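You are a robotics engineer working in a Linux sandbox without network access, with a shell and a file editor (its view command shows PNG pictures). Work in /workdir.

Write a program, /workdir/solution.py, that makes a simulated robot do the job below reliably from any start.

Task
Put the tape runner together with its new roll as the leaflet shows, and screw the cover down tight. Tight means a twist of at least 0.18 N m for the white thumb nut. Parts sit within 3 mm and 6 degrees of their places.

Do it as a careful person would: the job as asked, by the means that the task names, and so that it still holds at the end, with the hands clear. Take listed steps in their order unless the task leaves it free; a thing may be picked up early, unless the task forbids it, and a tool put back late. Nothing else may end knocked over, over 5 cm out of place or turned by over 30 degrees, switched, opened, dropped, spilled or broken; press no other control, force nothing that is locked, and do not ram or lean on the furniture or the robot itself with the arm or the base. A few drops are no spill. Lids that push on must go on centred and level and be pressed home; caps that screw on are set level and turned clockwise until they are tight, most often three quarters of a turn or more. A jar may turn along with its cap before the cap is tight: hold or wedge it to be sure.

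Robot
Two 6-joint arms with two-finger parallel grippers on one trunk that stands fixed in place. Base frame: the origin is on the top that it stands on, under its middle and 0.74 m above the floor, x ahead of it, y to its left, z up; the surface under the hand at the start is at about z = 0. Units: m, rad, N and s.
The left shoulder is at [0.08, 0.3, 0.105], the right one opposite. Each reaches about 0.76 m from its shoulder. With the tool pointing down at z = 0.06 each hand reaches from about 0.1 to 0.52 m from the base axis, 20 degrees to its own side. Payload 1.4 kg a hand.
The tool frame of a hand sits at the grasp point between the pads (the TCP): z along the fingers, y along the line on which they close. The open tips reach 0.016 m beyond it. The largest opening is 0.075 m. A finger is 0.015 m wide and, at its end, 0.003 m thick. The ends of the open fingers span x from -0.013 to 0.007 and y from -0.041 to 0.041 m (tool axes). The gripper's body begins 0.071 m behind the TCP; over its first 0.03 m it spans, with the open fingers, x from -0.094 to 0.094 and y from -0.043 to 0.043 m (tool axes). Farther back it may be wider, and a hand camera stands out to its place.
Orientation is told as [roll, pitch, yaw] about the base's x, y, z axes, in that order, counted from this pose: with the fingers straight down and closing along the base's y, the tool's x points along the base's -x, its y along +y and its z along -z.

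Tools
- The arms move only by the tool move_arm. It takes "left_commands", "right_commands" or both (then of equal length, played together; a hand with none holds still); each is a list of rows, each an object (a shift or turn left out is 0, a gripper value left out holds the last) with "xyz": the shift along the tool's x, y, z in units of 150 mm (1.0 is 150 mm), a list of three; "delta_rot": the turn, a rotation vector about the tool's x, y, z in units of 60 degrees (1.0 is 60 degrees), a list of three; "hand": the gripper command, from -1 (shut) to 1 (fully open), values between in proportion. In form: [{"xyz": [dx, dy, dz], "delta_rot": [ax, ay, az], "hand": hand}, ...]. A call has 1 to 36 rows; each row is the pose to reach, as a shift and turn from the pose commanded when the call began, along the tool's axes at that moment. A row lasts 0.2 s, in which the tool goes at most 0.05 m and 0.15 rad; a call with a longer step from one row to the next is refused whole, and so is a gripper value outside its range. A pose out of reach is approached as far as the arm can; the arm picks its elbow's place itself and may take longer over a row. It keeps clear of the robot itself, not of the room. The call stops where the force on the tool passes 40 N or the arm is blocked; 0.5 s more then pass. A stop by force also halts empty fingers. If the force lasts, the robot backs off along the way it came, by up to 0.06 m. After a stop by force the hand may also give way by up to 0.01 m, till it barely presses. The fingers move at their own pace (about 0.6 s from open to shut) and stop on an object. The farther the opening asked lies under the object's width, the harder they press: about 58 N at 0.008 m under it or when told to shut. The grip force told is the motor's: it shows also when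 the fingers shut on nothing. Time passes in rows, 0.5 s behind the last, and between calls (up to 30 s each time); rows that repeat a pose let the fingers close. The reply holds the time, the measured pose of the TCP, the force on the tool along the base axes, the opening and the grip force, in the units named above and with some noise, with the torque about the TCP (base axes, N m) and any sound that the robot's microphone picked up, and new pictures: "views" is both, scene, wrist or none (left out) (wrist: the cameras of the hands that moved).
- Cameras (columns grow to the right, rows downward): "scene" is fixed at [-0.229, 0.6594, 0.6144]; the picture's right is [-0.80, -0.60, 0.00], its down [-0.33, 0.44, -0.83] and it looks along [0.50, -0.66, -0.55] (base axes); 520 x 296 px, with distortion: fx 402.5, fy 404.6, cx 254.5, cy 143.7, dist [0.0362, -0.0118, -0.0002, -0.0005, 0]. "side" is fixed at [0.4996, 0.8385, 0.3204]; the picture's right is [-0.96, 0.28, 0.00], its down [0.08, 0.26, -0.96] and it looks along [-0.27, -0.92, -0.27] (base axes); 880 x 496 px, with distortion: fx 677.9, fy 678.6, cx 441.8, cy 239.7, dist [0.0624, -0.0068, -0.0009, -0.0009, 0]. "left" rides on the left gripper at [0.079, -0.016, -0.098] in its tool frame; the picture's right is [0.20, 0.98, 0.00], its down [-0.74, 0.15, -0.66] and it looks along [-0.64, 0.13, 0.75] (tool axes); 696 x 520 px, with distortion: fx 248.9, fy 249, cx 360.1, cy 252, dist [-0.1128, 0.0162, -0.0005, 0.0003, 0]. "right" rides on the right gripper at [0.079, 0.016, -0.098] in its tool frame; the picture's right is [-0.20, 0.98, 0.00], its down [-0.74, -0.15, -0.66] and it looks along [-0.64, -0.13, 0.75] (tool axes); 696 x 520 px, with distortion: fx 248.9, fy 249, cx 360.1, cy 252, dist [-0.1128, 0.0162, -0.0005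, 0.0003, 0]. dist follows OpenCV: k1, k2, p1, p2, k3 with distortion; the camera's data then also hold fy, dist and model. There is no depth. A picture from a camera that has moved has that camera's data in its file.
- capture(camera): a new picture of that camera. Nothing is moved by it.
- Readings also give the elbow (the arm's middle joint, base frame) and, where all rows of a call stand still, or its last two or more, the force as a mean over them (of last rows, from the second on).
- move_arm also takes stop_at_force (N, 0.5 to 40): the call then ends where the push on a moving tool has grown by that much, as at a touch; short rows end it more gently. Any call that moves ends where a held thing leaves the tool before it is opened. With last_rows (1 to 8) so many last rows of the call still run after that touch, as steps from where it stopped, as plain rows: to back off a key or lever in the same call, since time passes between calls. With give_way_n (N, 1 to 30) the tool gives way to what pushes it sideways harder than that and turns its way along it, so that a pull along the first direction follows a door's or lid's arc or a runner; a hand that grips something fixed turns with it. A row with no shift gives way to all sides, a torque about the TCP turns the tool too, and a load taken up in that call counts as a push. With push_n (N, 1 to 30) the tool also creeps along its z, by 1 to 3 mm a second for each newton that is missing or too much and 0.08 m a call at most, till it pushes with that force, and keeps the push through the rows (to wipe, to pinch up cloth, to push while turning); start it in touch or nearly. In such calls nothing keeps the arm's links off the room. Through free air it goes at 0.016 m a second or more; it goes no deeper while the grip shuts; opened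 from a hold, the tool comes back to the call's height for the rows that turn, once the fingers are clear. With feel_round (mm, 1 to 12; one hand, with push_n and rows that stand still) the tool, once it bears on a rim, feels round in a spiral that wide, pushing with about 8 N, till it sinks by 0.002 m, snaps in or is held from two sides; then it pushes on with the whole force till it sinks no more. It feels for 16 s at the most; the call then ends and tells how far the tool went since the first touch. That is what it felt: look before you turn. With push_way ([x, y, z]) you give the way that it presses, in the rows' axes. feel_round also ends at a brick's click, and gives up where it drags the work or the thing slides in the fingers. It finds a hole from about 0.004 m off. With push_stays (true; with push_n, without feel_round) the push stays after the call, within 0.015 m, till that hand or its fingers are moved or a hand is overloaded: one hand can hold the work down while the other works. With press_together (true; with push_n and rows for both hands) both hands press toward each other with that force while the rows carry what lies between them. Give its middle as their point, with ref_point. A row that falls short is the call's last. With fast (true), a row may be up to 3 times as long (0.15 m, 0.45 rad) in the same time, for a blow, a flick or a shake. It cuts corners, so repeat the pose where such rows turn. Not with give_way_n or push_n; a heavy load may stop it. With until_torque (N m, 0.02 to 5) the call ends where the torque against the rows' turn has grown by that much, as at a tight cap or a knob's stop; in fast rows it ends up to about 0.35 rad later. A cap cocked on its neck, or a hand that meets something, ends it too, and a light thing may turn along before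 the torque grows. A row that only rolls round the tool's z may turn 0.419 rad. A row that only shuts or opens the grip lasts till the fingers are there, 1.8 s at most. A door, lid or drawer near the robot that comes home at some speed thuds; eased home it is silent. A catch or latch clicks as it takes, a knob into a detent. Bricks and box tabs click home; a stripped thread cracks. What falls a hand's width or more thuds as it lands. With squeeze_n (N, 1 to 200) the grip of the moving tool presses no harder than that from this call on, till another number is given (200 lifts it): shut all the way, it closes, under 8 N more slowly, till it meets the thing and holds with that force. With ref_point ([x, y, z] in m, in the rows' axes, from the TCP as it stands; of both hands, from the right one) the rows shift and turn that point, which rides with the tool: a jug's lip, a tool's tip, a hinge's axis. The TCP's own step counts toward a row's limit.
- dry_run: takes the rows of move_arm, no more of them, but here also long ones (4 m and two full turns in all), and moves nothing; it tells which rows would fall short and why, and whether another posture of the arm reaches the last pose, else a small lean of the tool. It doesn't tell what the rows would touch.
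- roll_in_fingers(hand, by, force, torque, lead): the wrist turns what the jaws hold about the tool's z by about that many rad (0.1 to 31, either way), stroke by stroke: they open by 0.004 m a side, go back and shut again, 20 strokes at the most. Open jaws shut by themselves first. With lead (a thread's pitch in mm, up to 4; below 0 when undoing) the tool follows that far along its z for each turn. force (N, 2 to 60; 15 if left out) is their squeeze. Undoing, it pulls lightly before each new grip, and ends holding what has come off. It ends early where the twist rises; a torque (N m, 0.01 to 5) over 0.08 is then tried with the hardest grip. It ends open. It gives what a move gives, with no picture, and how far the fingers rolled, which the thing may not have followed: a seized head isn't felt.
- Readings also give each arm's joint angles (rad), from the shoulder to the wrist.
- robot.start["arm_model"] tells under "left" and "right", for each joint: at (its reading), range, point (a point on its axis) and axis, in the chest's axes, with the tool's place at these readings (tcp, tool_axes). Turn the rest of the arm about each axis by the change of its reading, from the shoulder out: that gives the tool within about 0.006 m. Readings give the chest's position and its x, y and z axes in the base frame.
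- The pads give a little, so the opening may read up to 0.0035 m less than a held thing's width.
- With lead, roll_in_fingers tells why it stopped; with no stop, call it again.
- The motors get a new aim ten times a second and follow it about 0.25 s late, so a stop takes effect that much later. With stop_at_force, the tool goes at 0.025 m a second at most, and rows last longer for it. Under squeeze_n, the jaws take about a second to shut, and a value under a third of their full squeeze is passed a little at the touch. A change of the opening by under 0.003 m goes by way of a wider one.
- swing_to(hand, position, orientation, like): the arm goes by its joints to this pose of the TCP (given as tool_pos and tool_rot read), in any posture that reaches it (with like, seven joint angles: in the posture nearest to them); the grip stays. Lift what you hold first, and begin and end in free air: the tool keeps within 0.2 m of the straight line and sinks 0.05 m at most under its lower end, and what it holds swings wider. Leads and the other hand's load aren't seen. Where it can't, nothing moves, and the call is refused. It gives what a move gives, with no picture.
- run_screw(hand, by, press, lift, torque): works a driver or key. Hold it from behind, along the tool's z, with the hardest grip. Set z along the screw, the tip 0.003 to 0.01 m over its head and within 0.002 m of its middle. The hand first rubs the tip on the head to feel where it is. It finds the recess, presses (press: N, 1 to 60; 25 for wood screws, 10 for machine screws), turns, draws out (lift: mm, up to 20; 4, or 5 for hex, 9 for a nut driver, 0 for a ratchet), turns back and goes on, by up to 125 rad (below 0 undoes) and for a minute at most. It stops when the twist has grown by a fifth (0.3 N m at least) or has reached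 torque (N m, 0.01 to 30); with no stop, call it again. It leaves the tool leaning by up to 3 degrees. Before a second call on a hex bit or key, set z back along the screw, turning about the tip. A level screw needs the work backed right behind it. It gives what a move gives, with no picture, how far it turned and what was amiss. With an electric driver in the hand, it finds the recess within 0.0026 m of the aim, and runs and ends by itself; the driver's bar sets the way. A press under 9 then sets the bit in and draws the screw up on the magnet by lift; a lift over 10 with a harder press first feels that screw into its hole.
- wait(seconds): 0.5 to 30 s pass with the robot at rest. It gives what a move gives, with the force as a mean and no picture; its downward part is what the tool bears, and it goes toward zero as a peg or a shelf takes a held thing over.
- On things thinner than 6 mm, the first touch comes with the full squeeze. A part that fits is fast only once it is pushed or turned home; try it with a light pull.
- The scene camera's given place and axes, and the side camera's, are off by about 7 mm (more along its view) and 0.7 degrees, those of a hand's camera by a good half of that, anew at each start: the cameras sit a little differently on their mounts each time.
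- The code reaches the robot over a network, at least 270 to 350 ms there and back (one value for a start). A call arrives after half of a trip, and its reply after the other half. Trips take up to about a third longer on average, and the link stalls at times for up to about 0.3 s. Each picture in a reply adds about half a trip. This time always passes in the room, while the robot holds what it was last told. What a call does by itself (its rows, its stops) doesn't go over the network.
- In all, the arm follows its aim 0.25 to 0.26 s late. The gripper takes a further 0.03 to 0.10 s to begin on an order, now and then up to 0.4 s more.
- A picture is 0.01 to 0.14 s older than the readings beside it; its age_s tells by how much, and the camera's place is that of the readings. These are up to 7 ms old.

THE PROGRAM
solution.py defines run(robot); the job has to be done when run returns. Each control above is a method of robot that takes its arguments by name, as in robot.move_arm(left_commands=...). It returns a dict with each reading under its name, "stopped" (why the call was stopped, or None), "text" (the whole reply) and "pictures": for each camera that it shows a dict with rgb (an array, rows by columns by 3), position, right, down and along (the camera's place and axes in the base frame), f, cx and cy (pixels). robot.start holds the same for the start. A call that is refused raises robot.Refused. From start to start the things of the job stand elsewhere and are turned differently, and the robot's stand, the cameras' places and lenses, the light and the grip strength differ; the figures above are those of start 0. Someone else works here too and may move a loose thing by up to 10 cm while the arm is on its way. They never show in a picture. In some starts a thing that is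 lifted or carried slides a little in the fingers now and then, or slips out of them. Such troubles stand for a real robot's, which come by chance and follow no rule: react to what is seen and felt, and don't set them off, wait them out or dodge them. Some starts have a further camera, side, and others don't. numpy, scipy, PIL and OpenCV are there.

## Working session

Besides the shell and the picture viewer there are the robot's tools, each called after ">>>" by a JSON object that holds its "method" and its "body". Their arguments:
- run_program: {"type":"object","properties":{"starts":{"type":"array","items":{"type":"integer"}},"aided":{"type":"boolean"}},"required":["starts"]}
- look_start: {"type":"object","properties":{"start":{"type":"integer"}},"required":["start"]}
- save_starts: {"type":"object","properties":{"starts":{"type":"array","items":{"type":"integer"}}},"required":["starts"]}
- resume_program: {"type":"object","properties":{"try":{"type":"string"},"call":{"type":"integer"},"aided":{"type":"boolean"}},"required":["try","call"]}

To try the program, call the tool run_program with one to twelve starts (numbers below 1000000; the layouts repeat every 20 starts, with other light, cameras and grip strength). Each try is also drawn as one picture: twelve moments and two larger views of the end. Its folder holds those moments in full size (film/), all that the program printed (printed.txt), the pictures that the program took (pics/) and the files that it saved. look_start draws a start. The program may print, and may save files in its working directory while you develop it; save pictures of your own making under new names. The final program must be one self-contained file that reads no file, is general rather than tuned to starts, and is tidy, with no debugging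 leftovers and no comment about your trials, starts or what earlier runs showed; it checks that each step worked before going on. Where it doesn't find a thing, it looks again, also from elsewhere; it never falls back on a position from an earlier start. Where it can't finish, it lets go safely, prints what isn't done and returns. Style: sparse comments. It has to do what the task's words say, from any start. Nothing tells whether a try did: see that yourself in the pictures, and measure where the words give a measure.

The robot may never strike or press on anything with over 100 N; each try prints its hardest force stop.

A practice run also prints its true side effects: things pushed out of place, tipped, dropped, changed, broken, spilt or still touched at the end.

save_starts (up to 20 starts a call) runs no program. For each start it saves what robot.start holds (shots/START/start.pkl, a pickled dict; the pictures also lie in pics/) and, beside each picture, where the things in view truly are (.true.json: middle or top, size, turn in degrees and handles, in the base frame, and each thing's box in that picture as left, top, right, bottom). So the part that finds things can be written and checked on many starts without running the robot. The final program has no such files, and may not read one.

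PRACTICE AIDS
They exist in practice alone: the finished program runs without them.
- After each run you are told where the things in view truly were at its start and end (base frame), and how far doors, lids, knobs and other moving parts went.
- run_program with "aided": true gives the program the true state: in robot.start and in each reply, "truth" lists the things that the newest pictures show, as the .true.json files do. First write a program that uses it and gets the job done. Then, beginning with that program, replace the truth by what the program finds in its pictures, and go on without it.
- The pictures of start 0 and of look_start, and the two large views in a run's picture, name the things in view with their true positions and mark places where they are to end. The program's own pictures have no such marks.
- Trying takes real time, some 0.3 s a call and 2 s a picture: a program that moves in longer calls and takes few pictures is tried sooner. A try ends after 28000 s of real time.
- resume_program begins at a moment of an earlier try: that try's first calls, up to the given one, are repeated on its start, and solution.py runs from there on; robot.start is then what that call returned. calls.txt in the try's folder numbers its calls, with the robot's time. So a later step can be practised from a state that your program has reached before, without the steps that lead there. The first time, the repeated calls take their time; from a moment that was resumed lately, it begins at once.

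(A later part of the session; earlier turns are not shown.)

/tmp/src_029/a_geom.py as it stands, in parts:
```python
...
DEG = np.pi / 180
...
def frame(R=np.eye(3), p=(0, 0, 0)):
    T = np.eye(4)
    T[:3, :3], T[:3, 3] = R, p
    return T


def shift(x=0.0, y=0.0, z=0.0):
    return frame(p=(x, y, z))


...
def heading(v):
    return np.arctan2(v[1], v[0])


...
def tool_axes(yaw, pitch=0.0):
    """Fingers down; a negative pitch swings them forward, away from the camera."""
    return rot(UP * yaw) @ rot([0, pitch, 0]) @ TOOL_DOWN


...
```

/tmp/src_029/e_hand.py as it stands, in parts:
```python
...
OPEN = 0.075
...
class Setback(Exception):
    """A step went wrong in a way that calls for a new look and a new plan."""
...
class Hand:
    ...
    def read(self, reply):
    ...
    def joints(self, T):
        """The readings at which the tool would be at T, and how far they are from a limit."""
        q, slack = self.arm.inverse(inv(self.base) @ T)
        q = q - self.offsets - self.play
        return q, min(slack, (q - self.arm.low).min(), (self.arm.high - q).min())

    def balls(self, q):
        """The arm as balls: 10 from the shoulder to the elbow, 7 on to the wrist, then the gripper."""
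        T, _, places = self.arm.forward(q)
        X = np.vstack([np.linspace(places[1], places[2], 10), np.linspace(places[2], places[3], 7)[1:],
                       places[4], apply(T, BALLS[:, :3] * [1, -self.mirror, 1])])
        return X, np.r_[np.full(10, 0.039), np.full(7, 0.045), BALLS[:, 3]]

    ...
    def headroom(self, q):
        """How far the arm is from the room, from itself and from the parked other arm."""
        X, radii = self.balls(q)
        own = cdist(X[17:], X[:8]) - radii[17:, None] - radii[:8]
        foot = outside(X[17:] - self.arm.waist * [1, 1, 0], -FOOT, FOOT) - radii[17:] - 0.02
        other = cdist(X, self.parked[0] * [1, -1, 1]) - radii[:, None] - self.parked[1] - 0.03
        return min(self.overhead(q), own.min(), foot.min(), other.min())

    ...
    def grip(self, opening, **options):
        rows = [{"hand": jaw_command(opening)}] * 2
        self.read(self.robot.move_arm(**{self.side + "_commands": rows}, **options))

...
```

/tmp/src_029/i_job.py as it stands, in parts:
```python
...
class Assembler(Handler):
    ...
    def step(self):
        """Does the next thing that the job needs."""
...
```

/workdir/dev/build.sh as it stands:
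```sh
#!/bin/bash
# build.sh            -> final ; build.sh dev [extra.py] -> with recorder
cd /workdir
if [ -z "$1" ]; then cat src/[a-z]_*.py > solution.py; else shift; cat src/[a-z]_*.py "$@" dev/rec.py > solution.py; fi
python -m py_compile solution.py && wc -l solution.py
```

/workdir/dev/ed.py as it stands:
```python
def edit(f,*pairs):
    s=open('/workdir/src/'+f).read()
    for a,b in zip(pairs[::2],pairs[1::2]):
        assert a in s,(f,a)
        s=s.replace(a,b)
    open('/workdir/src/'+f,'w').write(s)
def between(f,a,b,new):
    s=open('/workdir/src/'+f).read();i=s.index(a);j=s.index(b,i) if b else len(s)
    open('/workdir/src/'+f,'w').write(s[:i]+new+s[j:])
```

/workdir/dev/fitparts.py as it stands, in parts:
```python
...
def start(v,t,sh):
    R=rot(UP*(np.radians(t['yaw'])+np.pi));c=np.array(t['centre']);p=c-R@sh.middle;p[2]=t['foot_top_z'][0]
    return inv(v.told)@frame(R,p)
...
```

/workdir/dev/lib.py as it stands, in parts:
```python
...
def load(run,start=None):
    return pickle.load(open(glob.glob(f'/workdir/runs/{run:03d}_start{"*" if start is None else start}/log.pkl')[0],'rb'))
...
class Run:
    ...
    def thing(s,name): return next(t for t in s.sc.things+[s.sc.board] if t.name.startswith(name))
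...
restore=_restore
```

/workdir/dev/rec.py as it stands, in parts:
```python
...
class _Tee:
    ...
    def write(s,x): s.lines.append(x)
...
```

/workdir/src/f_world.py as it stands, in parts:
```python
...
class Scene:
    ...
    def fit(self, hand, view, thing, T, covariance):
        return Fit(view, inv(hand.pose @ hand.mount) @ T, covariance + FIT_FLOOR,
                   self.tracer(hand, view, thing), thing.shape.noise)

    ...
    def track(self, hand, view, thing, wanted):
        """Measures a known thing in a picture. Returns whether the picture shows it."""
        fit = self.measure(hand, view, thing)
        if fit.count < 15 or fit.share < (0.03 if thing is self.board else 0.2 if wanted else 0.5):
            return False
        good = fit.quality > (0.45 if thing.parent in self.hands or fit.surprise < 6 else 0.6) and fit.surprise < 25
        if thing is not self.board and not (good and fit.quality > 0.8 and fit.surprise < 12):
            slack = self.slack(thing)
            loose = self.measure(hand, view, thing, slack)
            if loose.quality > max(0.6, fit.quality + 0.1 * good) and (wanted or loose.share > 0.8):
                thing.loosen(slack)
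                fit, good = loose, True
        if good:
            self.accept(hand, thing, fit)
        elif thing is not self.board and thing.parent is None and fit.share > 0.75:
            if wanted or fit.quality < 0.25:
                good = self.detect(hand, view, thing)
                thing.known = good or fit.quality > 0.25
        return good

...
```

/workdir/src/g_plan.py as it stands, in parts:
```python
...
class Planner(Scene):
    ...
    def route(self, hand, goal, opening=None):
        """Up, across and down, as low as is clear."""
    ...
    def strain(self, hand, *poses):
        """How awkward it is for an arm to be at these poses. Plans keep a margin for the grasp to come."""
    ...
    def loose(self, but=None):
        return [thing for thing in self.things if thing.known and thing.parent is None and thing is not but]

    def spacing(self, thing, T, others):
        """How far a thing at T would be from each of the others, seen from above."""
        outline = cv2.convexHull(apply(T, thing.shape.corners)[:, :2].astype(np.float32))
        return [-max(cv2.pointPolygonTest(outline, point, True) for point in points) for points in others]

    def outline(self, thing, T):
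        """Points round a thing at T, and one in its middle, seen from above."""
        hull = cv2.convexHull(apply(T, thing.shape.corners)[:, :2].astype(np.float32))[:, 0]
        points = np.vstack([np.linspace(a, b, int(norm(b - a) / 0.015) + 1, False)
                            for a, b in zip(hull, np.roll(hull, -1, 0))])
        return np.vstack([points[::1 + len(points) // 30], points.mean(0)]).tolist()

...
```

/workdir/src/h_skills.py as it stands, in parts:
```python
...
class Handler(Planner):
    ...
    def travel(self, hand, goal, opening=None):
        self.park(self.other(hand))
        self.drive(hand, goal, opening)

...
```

```bash
cd /workdir; sed -n 535,600p runs/033_start43/trace.txt | sed -E 's/  +/ /g' | cut -c1-170
```

```text
#306 pick right nose roller [-5. -1. 24.]
 307 mv r n2 at [ 397. -299. 41.] short [ 0.8 0. -0.2] [ 0.1 -0.1 -0. ] F[-0.6 -0.2 1.4] T-0.01 w33.3 
 308 see nose roller True q1.00 sc0.74 sh1.00 su2 d[0.2 0.6 0.4] [ 0. 0. -0.] tilt0.0r 
 309 mv r n2 at [ 402. -299. 24.] short [ 1.1 0.7 -0. ] [ 0.1 -0.1 -0. ] F[-0.1 -1.2 1.9] T0.00 w33.3 
 310 see nose roller True q1.00 sc0.74 sh1.00 su3 d[0.3 0.5 0.3] [-0. 0.1 -0. ] tilt0.0r 
 311 mv r n1 at [ 401. -299. 23.] short [1.4 0.4 0.5] [ 0.2 -0.4 -0.1] F[-1.8 0. -0.2] T0.05 w33.3 
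 312 mv r n1 at [ 401. -299. 23.] short [1.3 0.3 0.5] [ 0.2 -0.4 -0.1] F[-2. -0.7 0.3] T-0.01 w33.3 
 313 grip (0,) -> 16.6 F[ 1.5 -1.1 0.4] 
#313 hold right nose roller
#313 step
#313 fit_part right
#313 present right [252. 121. 13.]
 314 mv r n28 at [249. 114. 66.] short [ 1.1 1. -1. ] [0.3 0. 0.2] F[2.9 2.8 1. ] T-0.03 w16.6 misfit [-0.9 1.2 30.8] [0. 0.3 0. ]
 315 see case False q0.26 sc0.20 sh0.28 su5 d[0. 0. 0.] [0. 0. 0.] tilt0.1r 
 315 see nose roller True q1.00 sc0.66 sh0.40 su1 d[-0.1 -0.2 -0.3] [0.2 0.3 0.2] tilt1.0 misfit [-1.8 1.3 28.8] [-0. 1. 0.]
Setback: the case is not in sight.
#315 recover left
 316 mv l n1 at [219. 339. 140.] short [0.5 0.5 0.2] [-0. 0. 0.1] F[-0.5 -0.5 -0.3] T0.00 w28.1 
#316 recover right
 317 grip (0,) -> 16.6 F[0.9 2. 0.1] 
 318 mv r n5 at [251. 113. 102.] short [-1.3 -0.1 -2.1] [-0.7 0.3 0.1] F[-1.6 -3.4 -1.1] T-0.03 w16.6 misfit [-1.8 -0.2 67.1] [-0.4 0.4 0. ]
#318 step
#318 fit_part right
 319 mv r n24 at [ 223. -338. 140.] short [-3. -1.8 0.5] [-0.3 0.3 -0.2] F[ 0.9 -0.7 0.7] T-0.02 w16.6 
 320 mv l n25 at [280. 26. 125.] short [ 0.8 0.3 -1. ] [-0. -0.1 -0.3] F[-1.4 1.9 -1.6] T0.04 w28.1 
 321 see case True q0.99 sc0.83 sh0.99 su1 d[ 5.2 -0.7 0. ] [-0. -0. -2.] tilt0.1r 
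#321 present right [252. 122. 13.]
 322 mv l n24 at [221. 340. 139.] short [-0.5 -0.2 0.7] [-0. 0.4 0.4] F[ 2.5 1. -0.2] T-0.03 w28.1 
 323 mv r n27 at [253. 114. 67.] short [ 0.8 2.1 -2.4] [0. 0.1 0. ] F[0.3 0.5 0.8] T0.00 w16.6 misfit [-1.9 1.1 32.2] [-0.1 0. 0. ]
 324 see case True q1.00 sc0.69 sh0.22 su0 d[-0. 0.2 -0.1] [ 0. -0. 0.1] tilt0.1r 
 324 see nose roller True q1.00 sc0.72 sh0.40 su0 d[-0.1 -0.1 0.1] [ 0. -0.1 0. ] tilt0.5 misfit [-1.8 0.4 32.7] [-0.3 -0.1 0. ]
#324 line_up right 0.0248
 325 mv r n3 at [254. 116. 60.] short [ 0.2 0.3 -0.3] [ 0.2 -0. -0.1] F[ 0.2 -2.3 -0.5] T-0.01 w16.6 misfit [-0.3 0.3 25.1] [0.1 0.2 0. ]
 326 see case False q0.98 sc0.66 sh0.20 su0 d[0. 0. 0.] [0. 0. 0.] tilt0.1r 
 326 see nose roller True q1.00 sc0.73 sh0.40 su0 d[ 0. -0. -0.] [-0. -0. 0.1] tilt0.1 misfit [-0.4 -0.2 25.3] [-0. 0.1 0. ]
Setback: the case is not in sight.
#326 recover left
 327 mv l n1 at [220. 340. 139.] short [0.2 0.1 0.2] [ 0. -0.1 0. ] F[ 0.8 0.5 -0.7] T0.01 w28.1 
#327 recover right
 328 grip (0,) -> 16.6 F[-0.7 -1.9 -0.2] 
 329 mv r n5 at [255. 116. 101.] short [ 0.1 0.4 -0.8] [-0.2 0.1 0.1] F[-2.3 -2.9 -1.3] T-0.04 w16.6 misfit [-0.7 -0.2 65.8] [-0.2 -0. 0. ]
#329 step
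#329 fit_part right
 330 mv r n25 at [ 221. -337. 139.] short [-1.1 -3.1 0.8] [-0.3 0. -0.2] F[-0.5 0.1 -1.2] T0.01 w16.6 
 331 mv l n13 at [257. 58. 122.] short [-0.8 -1.1 1.8] [0.1 0. 0.4] F[-1.6 1.1 -0.8] T0.00 w28.1 
 332 see case True q0.98 sc0.76 sh0.99 su0 d[ 0. -0. -0.] [-0. -0. -0.] tilt0.1r 
#332 present right [253. 122. 13.]
 333 mv l n13 at [221. 340. 138.] short [-1.4 0.1 2. ] [ 0. -0. -0.6] F[ 1.4 0.4 -0.4] T0.01 w28.1 
 334 mv r n27 at [253. 115. 65.] short [ 1. 1.6 -0.4] [0.1 0.2 0.2] F[-0.1 -0.2 -0.8] T-0.02 w16.6 misfit [-1.4 1.1 30.2] [-0.2 0.1 0. ]
 335 see case True q0.98 sc0.65 sh0.21 su0 d[-0. 0. -0.1] [-0. -0. -0.] tilt0.1r 
 335 see nose roller True q1.00 sc0.70 sh0.40 su0 d[ 0. -0. -0.] [ 0. -0.1 0.1] tilt0.4 misfit [-1.5 0.2 30.3] [-0.3 0.1 0. ]
#335 line_up right 0.0248
 336 mv r n2 at [254. 115. 60.] short [ 0.6 1.7 -0.5] [ 0.3 -0.1 -0.1] F[-1.7 -4.4 -0.5] T0.00 w16.6 misfit [-1.7 1. 25.3] [0.1 0.3 0. ]
 337 see case True q0.98 sc0.68 sh0.21 su0 d[ 0. 0. -0.] [-0. 0. -0.] tilt0.1r 
 337 see nose roller True q1.00 sc0.70 sh0.40 su0 d[ 0. -0. -0.] [ 0. -0. 0.1] tilt0.2 misfit [-1.5 0.7 25.2] [0.1 0.3 0. ]
 338 mv r n1 at [254. 115. 60.] short [ 0.4 1.4 -0.4] [ 0.3 -0. 0. ] F[-1.3 -1.8 -0.5] T-0.01 w16.6 misfit [-1.4 0.7 25.2] [0.1 0.3 0. ]
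 339 see case True q0.96 sc0.67 sh0.21 su0 d[ 0. 0. -0.] [-0. 0. -0.] tilt0.1r 
 339 see nose roller True q1.00 sc0.71 sh0.40 su0 d[ 0. -0. -0.] [-0. -0. 0.] tilt0.2 misfit [-1.4 0.7 25.1] [0.1 0.3 0. ]
 340 mv r n1 at [255. 116. 60.] short [-0.3 0.7 0. ] [ 0.3 -0. 0. ] F[-1.6 -3. -0.8] T-0.03 w16.6 misfit [-0.9 -0.1 24.7] [0.1 0.3 0. ]
 341 see case True q0.97 sc0.65 sh0.20 su0 d[ 0. -0. -0.] [ 0. 0. -0.] tilt0.1r 
 341 see nose roller True q1.00 sc0.72 sh0.40 su0 d[ 0. -0. -0.] [ 0. -0. 0.1] tilt0.3 misfit [-0.9 0.2 24.9] [0.1 0.3 0. ]
 342 mv r n6 at [254. 118. 49.] short [-0.2 -1.3 1.4] [-0.3 -0.3 -0. ] F[ 1.7 3.8 -0.3] T-0.01 w16.6 misfit [ 1.4 -0.4 13.5] [ 0.2 -0.4 0. ]
 343 see case True q0.93 sc0.67 sh0.27 su0 d[ 0. 0. -0.] [ 0. 0. -0.] tilt0.1r 
 343 see nose roller True q0.98 sc0.72 sh0.40 su0 d[ 0. 0. -0.] [ 0. -0. 0.1] tilt0.5 misfit [ 1.5 0. 12.9] [ 0.3 -0.4 0. ]
 344 mv r n7 at [255. 118. 35.] short [-0.3 -1.4 -0.9] [-0.5 -0.4 0.1] F[-0.7 1.7 1. ] T-0.02 w16.6 misfit [ 1.5 -0.5 0.5] [ 0.3 -0.6 0. ]
#344 release right .
```

```bash
cd /workdir; python - <<'E'
exec(open('dev/ed.py').read())
edit('f_world.py',
'''        if fit.count < 15 or fit.share < (0.03 if thing is self.board else 0.2 if wanted else 0.5):
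''','''        least = 0.03 if thing is self.board else 0.5 if not wanted else 0.2 if thing.shape.round else 0.1
        if fit.count < 15 or fit.share < least:
''',
'''and (wanted or loose.share > 0.8):''','''and loose.share > (0.2 if wanted else 0.8):''')
E
cat > dev/x_side.py <<'E'

# practice harness: lets some parts fall on their sides; ends after the tape roll
_plain=run
def run(robot):
    rng=np.random.default_rng(int(abs(robot.start['left_tool_pos'][0]*1e4+robot.start['right_tool_pos'][1]*1e7)))
    todo={'small wheel','large wheel','tape roll'}
    unload=Assembler.unload;step=Assembler.step
    def faulty(s,hand,part):
        t=hand.load
        if t.name not in todo: return unload(s,hand,part)
        todo.discard(t.name)
        outl=[s.outline(o,o.pose) for o in s.loose(t)];opts=[]
        for x,y,turn in product(np.arange(.2,.42,.02),np.arange(-.25,.4,.03),(-90,90)):
            gap=min(s.spacing(t,shift(x,y),outl))
            T=frame(tool_axes(heading(np.array([x,y,0])-hand.arm.waist)+turn*DEG,80*DEG),(x,y,.115))
            if gap>.03 and s.strain(hand,T)<5: opts.append((-min(gap,.06)+rng.random()*.02,T))
        for _,T in sorted(opts,key=first)[:10]:
            if s.route(hand,T):
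                s.travel(hand,T);hand.grip(OPEN)
                print(f'DROP {t.name} row 0/0 from {(t.middle*1000).round()}')
                hand.stopped='left the tool'
                raise Setback('dropped')
        print('no drop')
    def short(s):
        if s.fitted==4: s.tight=True
        else: step(s)
    Assembler.unload,Assembler.step=faulty,short
    _plain(robot)
E
dev/build.sh dev dev/x_side.py
```

```text
2316 solution.py
```

>>> {"method": "run_program", "body": {"starts": [40,50,52,53], "aided": true}}

```text
start 40: the program ran to its end; ended at 176 s after 93 calls; force stops 0; side effects: none; picture: runs/034_start40/film.png
truly, at the start (base frame, m): tape runner case middle [0.28, 0.048, 0.033], turned -90.0 degrees; large drive wheel middle [0.424, 0.046, 0.021], turned -133.0 degrees; small drive wheel middle [0.459, 0.333, 0.021], turned -79.0 degrees; new tape roll middle [0.21, 0.296, 0.016], turned 146.0 degrees; red winding spool middle [0.384, 0.203, 0.016], turned -56.0 degrees; black nose roller middle [0.195, -0.03, 0.018], turned 76.0 degrees; green guide roller middle [0.16, -0.185, 0.01], turned -94.0 degrees; tape runner cover middle [0.366, -0.196, 0.031], turned -122.0 degrees; white thumb nut middle [0.229, -0.09, 0.015], turned 99.0 degrees; runner project board middle [0.32, 0.04, 0.004], turned -90.0 degrees; leaflet middle [0.586, 0.045, 0.133], turned -90.0 degrees
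truly, at the end (base frame, m): tape runner case middle [0.28, 0.049, 0.033], turned -90.0 degrees; large drive wheel middle [0.28, 0.005, 0.026], turned -148.0 degrees; small drive wheel middle [0.28, 0.055, 0.026], turned -63.0 degrees; new tape roll middle [0.281, 0.004, 0.026], turned 42.0 degrees; red winding spool middle [0.28, 0.055, 0.026], turned -72.0 degrees; black nose roller middle [0.195, -0.03, 0.018], turned 76.0 degrees; green guide roller middle [0.16, -0.185, 0.01], turned -94.0 degrees; tape runner cover middle [0.366, -0.196, 0.031], turned -122.0 degrees; white thumb nut middle [0.229, -0.09, 0.015], turned 99.0 degrees; runner project board middle [0.32, 0.04, 0.004], turned -90.0 degrees
no drop
no drop
no drop
The tape runner is put together and its cover is screwed down tight.
calls 93 pics 38 cpu 27

start 50: the program ran to its end; ended at 199 s after 114 calls; force stops 0; side effects: none; picture: runs/034_start50/film.png
truly, at the start (base frame, m): tape runner case middle [0.236, 0.106, 0.033], turned -110.0 degrees; large drive wheel middle [0.36, 0.194, 0.021], turned -94.0 degrees; small drive wheel middle [0.247, 0.305, 0.021], turned 7.0 degrees; new tape roll middle [0.421, 0.317, 0.016], turned 166.0 degrees; red winding spool middle [0.462, 0.19, 0.016], turned -79.0 degrees; black nose roller middle [0.3, -0.208, 0.018], turned -72.0 degrees; green guide roller middle [0.474, -0.256, 0.01], turned 103.0 degrees; tape runner cover middle [0.419, -0.082, 0.031], turned 171.0 degrees; white thumb nut middle [0.269, -0.067, 0.015], turned -105.0 degrees; runner project board middle [0.37, 0.09, 0.004], turned -90.0 degrees; leaflet middle [0.641, 0.048, 0.133], turned -89.0 degrees
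truly, at the end (base frame, m): tape runner case middle [0.322, 0.063, 0.033], turned 140.0 degrees; large drive wheel middle [0.289, 0.091, 0.026], turned -119.0 degrees; small drive wheel middle [0.327, 0.058, 0.026], turned -63.0 degrees; new tape roll middle [0.29, 0.091, 0.026], turned 140.0 degrees; red winding spool middle [0.327, 0.058, 0.026], turned -164.0 degrees; black nose roller middle [0.3, -0.208, 0.018], turned -72.0 degrees; green guide roller middle [0.474, -0.256, 0.01], turned 103.0 degrees; tape runner cover middle [0.419, -0.082, 0.031], turned 171.0 degrees; white thumb nut middle [0.269, -0.067, 0.015], turned -105.0 degrees; runner project board middle [0.37, 0.09, 0.004], turned -90.0 degrees
no drop
no drop
no drop
The tape runner is put together and its cover is screwed down tight.
calls 114 pics 47 cpu 29

start 52: the program ran to its end; ended at 199 s after 102 calls; force stops 0; side effects: none; picture: runs/034_start52/film.png
truly, at the start (base frame, m): tape runner case middle [0.23, -0.002, 0.033], turned -61.0 degrees; large drive wheel middle [0.435, 0.04, 0.021], turned -123.0 degrees; small drive wheel middle [0.339, 0.347, 0.013], turned -35.0 degrees; new tape roll middle [0.379, -0.072, 0.016], turned 98.0 degrees; red winding spool middle [0.342, 0.13, 0.016], turned 110.0 degrees; black nose roller middle [0.265, -0.359, 0.01], turned -47.0 degrees; green guide roller middle [0.231, -0.302, 0.018], turned 134.0 degrees; tape runner cover middle [0.434, -0.267, 0.031], turned 66.0 degrees; white thumb nut middle [0.479, -0.124, 0.015], turned -52.0 degrees; runner project board middle [0.37, -0.01, 0.004], turned -90.0 degrees; leaflet middle [0.628, -0.007, 0.133], turned -90.0 degrees
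truly, at the end (base frame, m): tape runner case middle [0.27, 0.018, 0.033], turned 80.0 degrees; large drive wheel middle [0.278, 0.061, 0.026], turned -133.0 degrees; small drive wheel middle [0.269, 0.012, 0.026], turned -121.0 degrees; new tape roll middle [0.278, 0.061, 0.026], turned 119.0 degrees; red winding spool middle [0.269, 0.012, 0.026], turned 55.0 degrees; black nose roller middle [0.265, -0.359, 0.01], turned -47.0 degrees; green guide roller middle [0.231, -0.302, 0.018], turned 134.0 degrees; tape runner cover middle [0.434, -0.267, 0.031], turned 66.0 degrees; white thumb nut middle [0.479, -0.124, 0.015], turned -52.0 degrees; runner project board middle [0.37, -0.01, 0.004], turned -90.0 degrees
no drop
no drop
no drop
The tape runner is put together and its cover is screwed down tight.
calls 102 pics 41 cpu 35

start 53: the program ran to its end; ended at 238 s after 126 calls; force stops 0; side effects: none; picture: runs/034_start53/film.png
truly, at the start (base frame, m): tape runner case middle [0.188, -0.047, 0.033], turned 159.0 degrees; large drive wheel middle [0.309, 0.181, 0.021], turned -99.0 degrees; small drive wheel middle [0.214, 0.194, 0.021], turned 92.0 degrees; new tape roll middle [0.163, 0.102, 0.013], turned -149.0 degrees; red winding spool middle [0.459, 0.201, 0.016], turned -157.0 degrees; black nose roller middle [0.32, -0.15, 0.018], turned 100.0 degrees; green guide roller middle [0.162, -0.143, 0.01], turned -142.0 degrees; tape runner cover middle [0.367, -0.277, 0.031], turned 106.0 degrees; white thumb nut middle [0.27, -0.156, 0.015], turned -115.0 degrees; runner project board middle [0.32, -0.06, 0.004], turned -90.0 degrees; leaflet middle [0.587, -0.068, 0.133], turned -88.0 degrees
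truly, at the end (base frame, m): tape runner case middle [0.28, 0.006, 0.033], turned 59.0 degrees; large drive wheel middle [0.302, 0.044, 0.026], turned -115.0 degrees; small drive wheel middle [0.276, 0.001, 0.026], turned 47.0 degrees; new tape roll middle [0.303, 0.044, 0.026], turned 150.0 degrees; red winding spool middle [0.276, 0.001, 0.026], turned -172.0 degrees; black nose roller middle [0.32, -0.15, 0.018], turned 100.0 degrees; green guide roller middle [0.162, -0.143, 0.01], turned -142.0 degrees; tape runner cover middle [0.367, -0.277, 0.031], turned 106.0 degrees; white thumb nut middle [0.27, -0.156, 0.015], turned -115.0 degrees; runner project board middle [0.32, -0.06, 0.004], turned -90.0 degrees; yellow gift box middle [0.32, 0.718, 0.035], turned -81.0 degrees
no drop
no drop
no drop
The tape runner is put together and its cover is screwed down tight.
calls 126 pics 50 cpu 38
```

```bash
cd /workdir; export OMP_NUM_THREADS=1; cat > /tmp/t.py <<'E'
exec(open('/workdir/dev/lib.py').read())
np.set_printoptions(precision=2,suppress=True,linewidth=200)
R=Run(34,40);sc=R.sc
k=[k for k in R.states if isinstance(k,tuple)];
for kk in k:
    restore(sc,R.states[kk])
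    if any(h.load for h in sc.hands): break
hand=[h for h in sc.hands if h.load][0];print(hand.side,hand.load.name)
for pitch in (80,65,-65,-80):
  for turn in (-90,-70,-110,70,90,110):
    for x,y in ((.3,.2),(.38,.3),(.25,.3)):
        T=frame(tool_axes(heading(np.array([x,y,0])-hand.arm.waist)+turn*DEG,pitch*DEG),(x,y,.115))
        q,sl=hand.joints(T)
        if sl>0: print(pitch,turn,x,y,q,round(sl,2),round(hand.headroom(q),3),sc.strain(hand,T),bool(sc.route(hand,T)))
E
python /tmp/t.py
```

```text
left small wheel
80 -110 0.3 0.2 [ 1.08  0.54  2.13  1.5   2.78 -0.48] 0.01 0.049 inf True
80 -110 0.38 0.3 [ 0.57  0.62  1.93  1.42  2.88 -0.7 ] 0.09 0.082 1.1686668259533237 True
80 110 0.3 0.2 [-0.27  0.55  2.14  1.5   0.38  0.49] 0.0 0.084 inf True
80 110 0.38 0.3 [-0.54  0.62  1.94  1.42  0.29  0.72] 0.09 0.104 1.1810151782546225 True
65 -110 0.3 0.2 [ 1.08  0.28  2.17  1.26  2.61 -0.9 ] 0.25 0.09 0.6958033154027179 True
65 -110 0.38 0.3 [ 0.56  0.39  1.99  1.14  2.67 -1.12] 0.37 0.122 0.6879523138068259 True
65 -110 0.25 0.3 [ 0.89  0.19  2.35  1.41  2.48 -0.62] 0.1 0.046 0.9540950566681952 True
65 110 0.3 0.2 [-0.26  0.28  2.18  1.26  0.55  0.92] 0.25 0.084 0.6886727554649683 True
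65 110 0.38 0.3 [-0.54  0.39  1.99  1.14  0.5   1.14] 0.37 0.079 0.6816087260140525 True
65 110 0.25 0.3 [-0.87  0.19  2.35  1.41  0.69  0.64] 0.1 0.057 0.9233434070264168 True
-65 -70 0.3 0.2 [-0.12  0.04  2.07  1.37  0.48 -1.95] 0.09 0.049 1.428063976182077 True
-65 -70 0.38 0.3 [-0.41  0.18  1.9   1.2   0.46 -1.73] 0.3 0.024 1.0383583207216 True
-65 70 0.3 0.2 [0.93 0.04 2.07 1.37 2.68 1.97] 0.09 0.132 1.4901555678974219 True
-65 70 0.38 0.3 [0.43 0.18 1.9  1.21 2.71 1.76] 0.3 0.173 0.9206740674127335 True
```

```bash
cd /workdir; python - <<'E'
p='dev/x_side.py';s=open(p).read()
s=s.replace("for x,y,turn in product(np.arange(.2,.42,.02),np.arange(-.25,.4,.03),(-90,90)):","for x,y,turn,pitch in product(np.arange(.24,.44,.02),np.arange(-.25,.4,.03),(-130,-115,115,130),(80,88,96)):")
s=s.replace("+turn*DEG,80*DEG),(x,y,.115))","+turn*DEG,pitch*DEG),(x,y,.118))")
s=s.replace("if gap>.03 and s.strain(hand,T)<5: opts.append((-min(gap,.06)+rng.random()*.02,T))","if gap>.02 and s.strain(hand,T)<5: opts.append((-min(gap,.06)+rng.random()*.02-pitch*.002,T))")
open(p,'w').write(s)
E
dev/build.sh dev dev/x_side.py; cat >> /tmp/t.py <<'E'
s=sc;t=hand.load;outl=[s.outline(o,o.pose) for o in s.loose(t)];opts=[]
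for x,y,turn,pitch in product(np.arange(.24,.44,.02),np.arange(-.25,.4,.03),(-130,-115,115,130),(80,88,96)):
    gap=min(s.spacing(t,shift(x,y),outl))
    T=frame(tool_axes(heading(np.array([x,y,0])-hand.arm.waist)+turn*DEG,pitch*DEG),(x,y,.118))
    if gap>.02 and s.strain(hand,T)<5: opts.append((-min(gap,.06)-pitch*.002,T,pitch))
print(len(opts),[(p,bool(s.route(hand,T))) for _,T,p in sorted(opts,key=first)[:10]])
E
python /tmp/t.py | tail -1
```

```text
2316 solution.py
255 [(88, True), (88, True), (88, False), (88, True), (88, True), (88, False), (88, True), (88, False), (88, True), (88, True)]
```

>>> {"method": "run_program", "body": {"starts": [40,50,52,53], "aided": true}}

```text
start 40: the program ran to its end; ended at 234 s after 116 calls; force stops 0; side effects: none; picture: runs/035_start40/film.png
truly, at the start (base frame, m): tape runner case middle [0.28, 0.048, 0.033], turned -90.0 degrees; large drive wheel middle [0.424, 0.046, 0.021], turned -133.0 degrees; small drive wheel middle [0.459, 0.333, 0.021], turned -79.0 degrees; new tape roll middle [0.21, 0.296, 0.016], turned 146.0 degrees; red winding spool middle [0.384, 0.203, 0.016], turned -56.0 degrees; black nose roller middle [0.195, -0.03, 0.018], turned 76.0 degrees; green guide roller middle [0.16, -0.185, 0.01], turned -94.0 degrees; tape runner cover middle [0.366, -0.196, 0.031], turned -122.0 degrees; white thumb nut middle [0.229, -0.09, 0.015], turned 99.0 degrees; runner project board middle [0.32, 0.04, 0.004], turned -90.0 degrees; leaflet middle [0.586, 0.045, 0.133], turned -90.0 degrees
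truly, at the end (base frame, m): tape runner case middle [0.298, 0.042, 0.033], turned -107.0 degrees; large drive wheel middle [0.285, 0.0, 0.026], turned -165.0 degrees; small drive wheel middle [0.3, 0.049, 0.026], turned -80.0 degrees; new tape roll middle [0.285, 0.001, 0.026], turned 56.0 degrees; red winding spool middle [0.3, 0.049, 0.026], turned -118.0 degrees; black nose roller middle [0.195, -0.03, 0.018], turned 76.0 degrees; green guide roller middle [0.16, -0.185, 0.01], turned -94.0 degrees; tape runner cover middle [0.365, -0.196, 0.031], turned -122.0 degrees; white thumb nut middle [0.229, -0.09, 0.015], turned 99.0 degrees; runner project board middle [0.32, 0.04, 0.004], turned -90.0 degrees
Setback: the left hand was stopped: stopped in row 28 (left hand): the arm was blocked (forearm on something outside); the commanded pose is now the measured on
Setback: the left hand was stopped: stopped in row 31 (left hand): the arm was blocked (forearm on something outside); the commanded pose is now the measured on
Setback: the left hand was stopped: stopped in row 34 (left hand): the arm was blocked (forearm on something outside); the commanded pose is now the measured on
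The tape runner is put together and its cover is screwed down tight.
calls 116 pics 41 cpu 36

start 50: the program ran to its end; ended at 252 s after 131 calls; force stops 0; side effects: none; picture: runs/035_start50/film.png
truly, at the start (base frame, m): tape runner case middle [0.236, 0.106, 0.033], turned -110.0 degrees; large drive wheel middle [0.36, 0.194, 0.021], turned -94.0 degrees; small drive wheel middle [0.247, 0.305, 0.021], turned 7.0 degrees; new tape roll middle [0.421, 0.317, 0.016], turned 166.0 degrees; red winding spool middle [0.462, 0.19, 0.016], turned -79.0 degrees; black nose roller middle [0.3, -0.208, 0.018], turned -72.0 degrees; green guide roller middle [0.474, -0.256, 0.01], turned 103.0 degrees; tape runner cover middle [0.419, -0.082, 0.031], turned 171.0 degrees; white thumb nut middle [0.269, -0.067, 0.015], turned -105.0 degrees; runner project board middle [0.37, 0.09, 0.004], turned -90.0 degrees; leaflet middle [0.641, 0.048, 0.133], turned -89.0 degrees
truly, at the end (base frame, m): tape runner case middle [0.322, 0.063, 0.033], turned 140.0 degrees; large drive wheel middle [0.289, 0.09, 0.026], turned -119.0 degrees; small drive wheel middle [0.327, 0.058, 0.026], turned -47.0 degrees; new tape roll middle [0.289, 0.09, 0.026], turned 125.0 degrees; red winding spool middle [0.327, 0.058, 0.026], turned -164.0 degrees; black nose roller middle [0.3, -0.208, 0.018], turned -72.0 degrees; green guide roller middle [0.474, -0.256, 0.01], turned 103.0 degrees; tape runner cover middle [0.419, -0.082, 0.031], turned 171.0 degrees; white thumb nut middle [0.269, -0.067, 0.015], turned -105.0 degrees; runner project board middle [0.37, 0.09, 0.004], turned -90.0 degrees
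Setback: the left hand was stopped: stopped in row 27 (left hand): the arm was blocked (forearm on something outside); the commanded pose is now the measured on
Setback: the left hand was stopped: stopped in row 32 (left hand): the arm was blocked; the commanded pose is now the measured one.
Setback: the left hand was stopped: stopped in row 35 (left hand): the arm was blocked; the commanded pose is now the measured one.
The tape runner is put together and its cover is screwed down tight.
calls 131 pics 45 cpu 34

start 52: the program ran to its end; ended at 262 s after 124 calls; force stops 0; side effects: none; picture: runs/035_start52/film.png
truly, at the start (base frame, m): tape runner case middle [0.23, -0.002, 0.033], turned -61.0 degrees; large drive wheel middle [0.435, 0.04, 0.021], turned -123.0 degrees; small drive wheel middle [0.339, 0.347, 0.013], turned -35.0 degrees; new tape roll middle [0.379, -0.072, 0.016], turned 98.0 degrees; red winding spool middle [0.342, 0.13, 0.016], turned 110.0 degrees; black nose roller middle [0.265, -0.359, 0.01], turned -47.0 degrees; green guide roller middle [0.231, -0.302, 0.018], turned 134.0 degrees; tape runner cover middle [0.434, -0.267, 0.031], turned 66.0 degrees; white thumb nut middle [0.479, -0.124, 0.015], turned -52.0 degrees; runner project board middle [0.37, -0.01, 0.004], turned -90.0 degrees; leaflet middle [0.628, -0.007, 0.133], turned -90.0 degrees
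truly, at the end (base frame, m): tape runner case middle [0.284, -0.002, 0.033], turned 80.0 degrees; large drive wheel middle [0.292, 0.041, 0.026], turned -146.0 degrees; small drive wheel middle [0.283, -0.008, 0.026], turned -120.0 degrees; new tape roll middle [0.292, 0.041, 0.026], turned -167.0 degrees; red winding spool middle [0.283, -0.008, 0.026], turned 70.0 degrees; black nose roller middle [0.218, -0.368, 0.01], turned -30.0 degrees; green guide roller middle [0.231, -0.302, 0.018], turned 134.0 degrees; tape runner cover middle [0.434, -0.267, 0.031], turned 66.0 degrees; white thumb nut middle [0.479, -0.124, 0.015], turned -52.0 degrees; runner project board middle [0.37, -0.01, 0.004], turned -90.0 degrees
Setback: the left hand was stopped: stopped in row 28 (left hand): the arm was blocked (forearm on something outside); the commanded pose is now the measured on
Setback: the left hand was stopped: stopped in row 34 (left hand): the arm was blocked; the commanded pose is now the measured one.
Setback: the right hand was stopped: stopped in row 35 (right hand): the arm was blocked (forearm on something outside); the commanded pose is now the measured 
The tape runner is put together and its cover is screwed down tight.
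calls 124 pics 44 cpu 47

start 53: the program ran to its end; ended at 296 s after 151 calls; force stops 0; side effects: none; picture: runs/035_start53/film.png
truly, at the start (base frame, m): tape runner case middle [0.188, -0.047, 0.033], turned 159.0 degrees; large drive wheel middle [0.309, 0.181, 0.021], turned -99.0 degrees; small drive wheel middle [0.214, 0.194, 0.021], turned 92.0 degrees; new tape roll middle [0.163, 0.102, 0.013], turned -149.0 degrees; red winding spool middle [0.459, 0.201, 0.016], turned -157.0 degrees; black nose roller middle [0.32, -0.15, 0.018], turned 100.0 degrees; green guide roller middle [0.162, -0.143, 0.01], turned -142.0 degrees; tape runner cover middle [0.367, -0.277, 0.031], turned 106.0 degrees; white thumb nut middle [0.27, -0.156, 0.015], turned -115.0 degrees; runner project board middle [0.32, -0.06, 0.004], turned -90.0 degrees; leaflet middle [0.587, -0.068, 0.133], turned -88.0 degrees
truly, at the end (base frame, m): tape runner case middle [0.28, 0.006, 0.033], turned 59.0 degrees; large drive wheel middle [0.303, 0.043, 0.026], turned -115.0 degrees; small drive wheel middle [0.277, 0.001, 0.026], turned 47.0 degrees; new tape roll middle [0.304, 0.043, 0.026], turned 150.0 degrees; red winding spool middle [0.277, 0.001, 0.026], turned -172.0 degrees; black nose roller middle [0.32, -0.15, 0.018], turned 100.0 degrees; green guide roller middle [0.162, -0.143, 0.01], turned -142.0 degrees; tape runner cover middle [0.367, -0.277, 0.031], turned 106.0 degrees; white thumb nut middle [0.27, -0.156, 0.015], turned -115.0 degrees; runner project board middle [0.32, -0.06, 0.004], turned -90.0 degrees; yellow gift box middle [0.32, 0.718, 0.035], turned -81.0 degrees; purple gift box middle [0.455, 0.718, 0.035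], turned -81.0 degrees
Setback: the left hand was stopped: stopped in row 24 (left hand): the arm was blocked (forearm on something outside); the commanded pose is now the measured on
Setback: the left hand was stopped: stopped in row 31 (left hand): the arm was blocked; the commanded pose is now the measured one.
Setback: the left hand was stopped: stopped in row 29 (left hand): the arm was blocked; the commanded pose is now the measured one.
The tape runner is put together and its cover is screwed down tight.
calls 151 pics 54 cpu 45
```

```bash
cd /workdir; export OMP_NUM_THREADS=1; grep -h "arm was blocked" runs/035_*/trace.txt | grep " mv " | sed -E 's/  +/ /g' | cut -c1-170; cat > /tmp/t.py <<'E'
exec(open('/workdir/dev/lib.py').read())
np.set_printoptions(precision=3,suppress=True,linewidth=200)
for s in (40,50,52,53):
    R=Run(35,s);sc=R.sc
    for n,(name,kw,r) in enumerate(R.log):
        if r.get('stopped'):
            h=sc.hands['right hand' in r['stopped']];h.read(r);X,_=h.balls(h.q);print(s,n,'lowest forearm ball',X[10:17][X[10:17,2].argmin()])
low=[]
for d in sorted(glob.glob('/workdir/runs/0[23][2378]_start*/log.pkl')):
    run,s=d.split('/')[-2].split('_start')
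    if int(run) not in (27,28,32,33): continue
    R=Run(int(run),int(s));m=1
    for name,kw,r in R.log:
        if name=='move_arm':
            for h in R.sc.hands:
                if h.side+'_commands' in kw: h.read(r);m=min(m,h.balls(h.q)[0][10:17,2].min())
    low.append(round(float(m),3))
print('lowest forearm ball in ordinary runs',sorted(low))
E
python /tmp/t.py
```

```text
 19 mv l n31 at [279. 260. 117.] short [ 1.5 -30.3 0.9] [ 8.9 -2.3 -17.7] F[2.1 1.1 3.1] T-0.02 w14.7 stopped in row 28 (left hand): the arm was blocked (forearm on somet
 49 mv l n32 at [281. 382. 140.] short [ -0.7 -1.8 -22.1] [ 0.4 0.1 -0.4] F[ 0.2 -1. 0.5] T0.00 w22.4 stopped in row 31 (left hand): the arm was blocked (forearm on somet
 93 mv l n37 at [275. 299. 121.] short [ 4.6 -39.3 -2.6] [ 14.8 7.4 -18.3] F[ 2.2 -0.7 1.1] T-0.03 w51.5 stopped in row 34 (left hand): the arm was blocked (forearm on so
 33 mv l n27 at [289. 293. 113.] short [11. 27. 4.8] [-9.4 2. 13. ] F[-0.4 -1.1 2.6] T0.01 w14.4 stopped in row 27 (left hand): the arm was blocked (forearm on something 
 59 mv l n33 at [299. 329. 119.] short [ 0.6 21. -0.8] [-6.4 0.8 7.8] F[ 0.2 1. -1. ] T0.04 w22.7 stopped in row 32 (left hand): the arm was blocked; the commanded pose i
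 108 mv l n37 at [281. 336. 127.] short [-1.2 13.8 -8.5] [-6.4 1.8 8.8] F[0.8 1.5 0. ] T-0.01 w51.3 stopped in row 35 (left hand): the arm was blocked; the commanded pose
 31 mv l n29 at [233. 219. 110.] short [26.6 11.2 7.5] [-10.7 9.8 16.4] F[-0.5 -1.2 2.1] T-0.01 w14.6 stopped in row 28 (left hand): the arm was blocked (forearm on somet
 55 mv l n37 at [282. 245. 123.] short [-1.9 14.7 -4.8] [-7.4 6.7 12.2] F[ 2. -0.7 1.2] T0.03 w22.7 stopped in row 34 (left hand): the arm was blocked; the commanded pose
 100 mv r n34 at [ 261. -189. 136.] short [ -0.7 -0.8 -17.8] [-0.5 -1.4 -0.2] F[0.7 0.7 4.1] T-0.01 w51.6 stopped in row 35 (right hand): the arm was blocked (forearm on 
 36 mv l n26 at [279. 378. 102.] short [ 1.4 2. 15.8] [ 18.5 22.6 -13.9] F[0.5 2.5 4.3] T0.01 w14.3 stopped in row 24 (left hand): the arm was blocked (forearm on somethi
 75 mv l n33 at [273. 291. 107.] short [ 7.5 58.5 10.6] [-15.5 5.3 28. ] F[ 1.1 -1.1 2.1] T0.04 w22.4 stopped in row 31 (left hand): the arm was blocked; the commanded po
 126 mv l n31 at [183. 143. 106.] short [56.6 26.8 11.7] [-8.6 7.5 29.2] F[ 0.2 -0.2 -0.5] T0.05 w51.1 stopped in row 29 (left hand): the arm was blocked; the commanded p
40 19 lowest forearm ball [0.178 0.109 0.068]
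40 49 lowest forearm ball [0.238 0.215 0.068]
40 93 lowest forearm ball [0.204 0.133 0.068]
50 33 lowest forearm ball [0.216 0.456 0.061]
50 59 lowest forearm ball [0.196 0.472 0.062]
50 108 lowest forearm ball [0.171 0.474 0.062]
52 31 lowest forearm ball [0.239 0.403 0.058]
52 55 lowest forearm ball [0.249 0.422 0.058]
52 100 lowest forearm ball [ 0.242 -0.355  0.056]
53 36 lowest forearm ball [0.292 0.189 0.078]
53 75 lowest forearm ball [0.218 0.473 0.057]
53 126 lowest forearm ball [0.276 0.299 0.057]
lowest forearm ball in ordinary runs [0.107, 0.113, 0.113, 0.113, 0.115, 0.115, 0.116, 0.116, 0.116, 0.117, 0.123, 0.125, 0.135, 0.144, 0.146, 0.179, 0.183, 0.185, 0.185, 0.185, 0.187, 0.19, 0.191, 0.191, 0.192, 0.193, 0.193, 0.194, 0.194, 0.195, 0.305]
```

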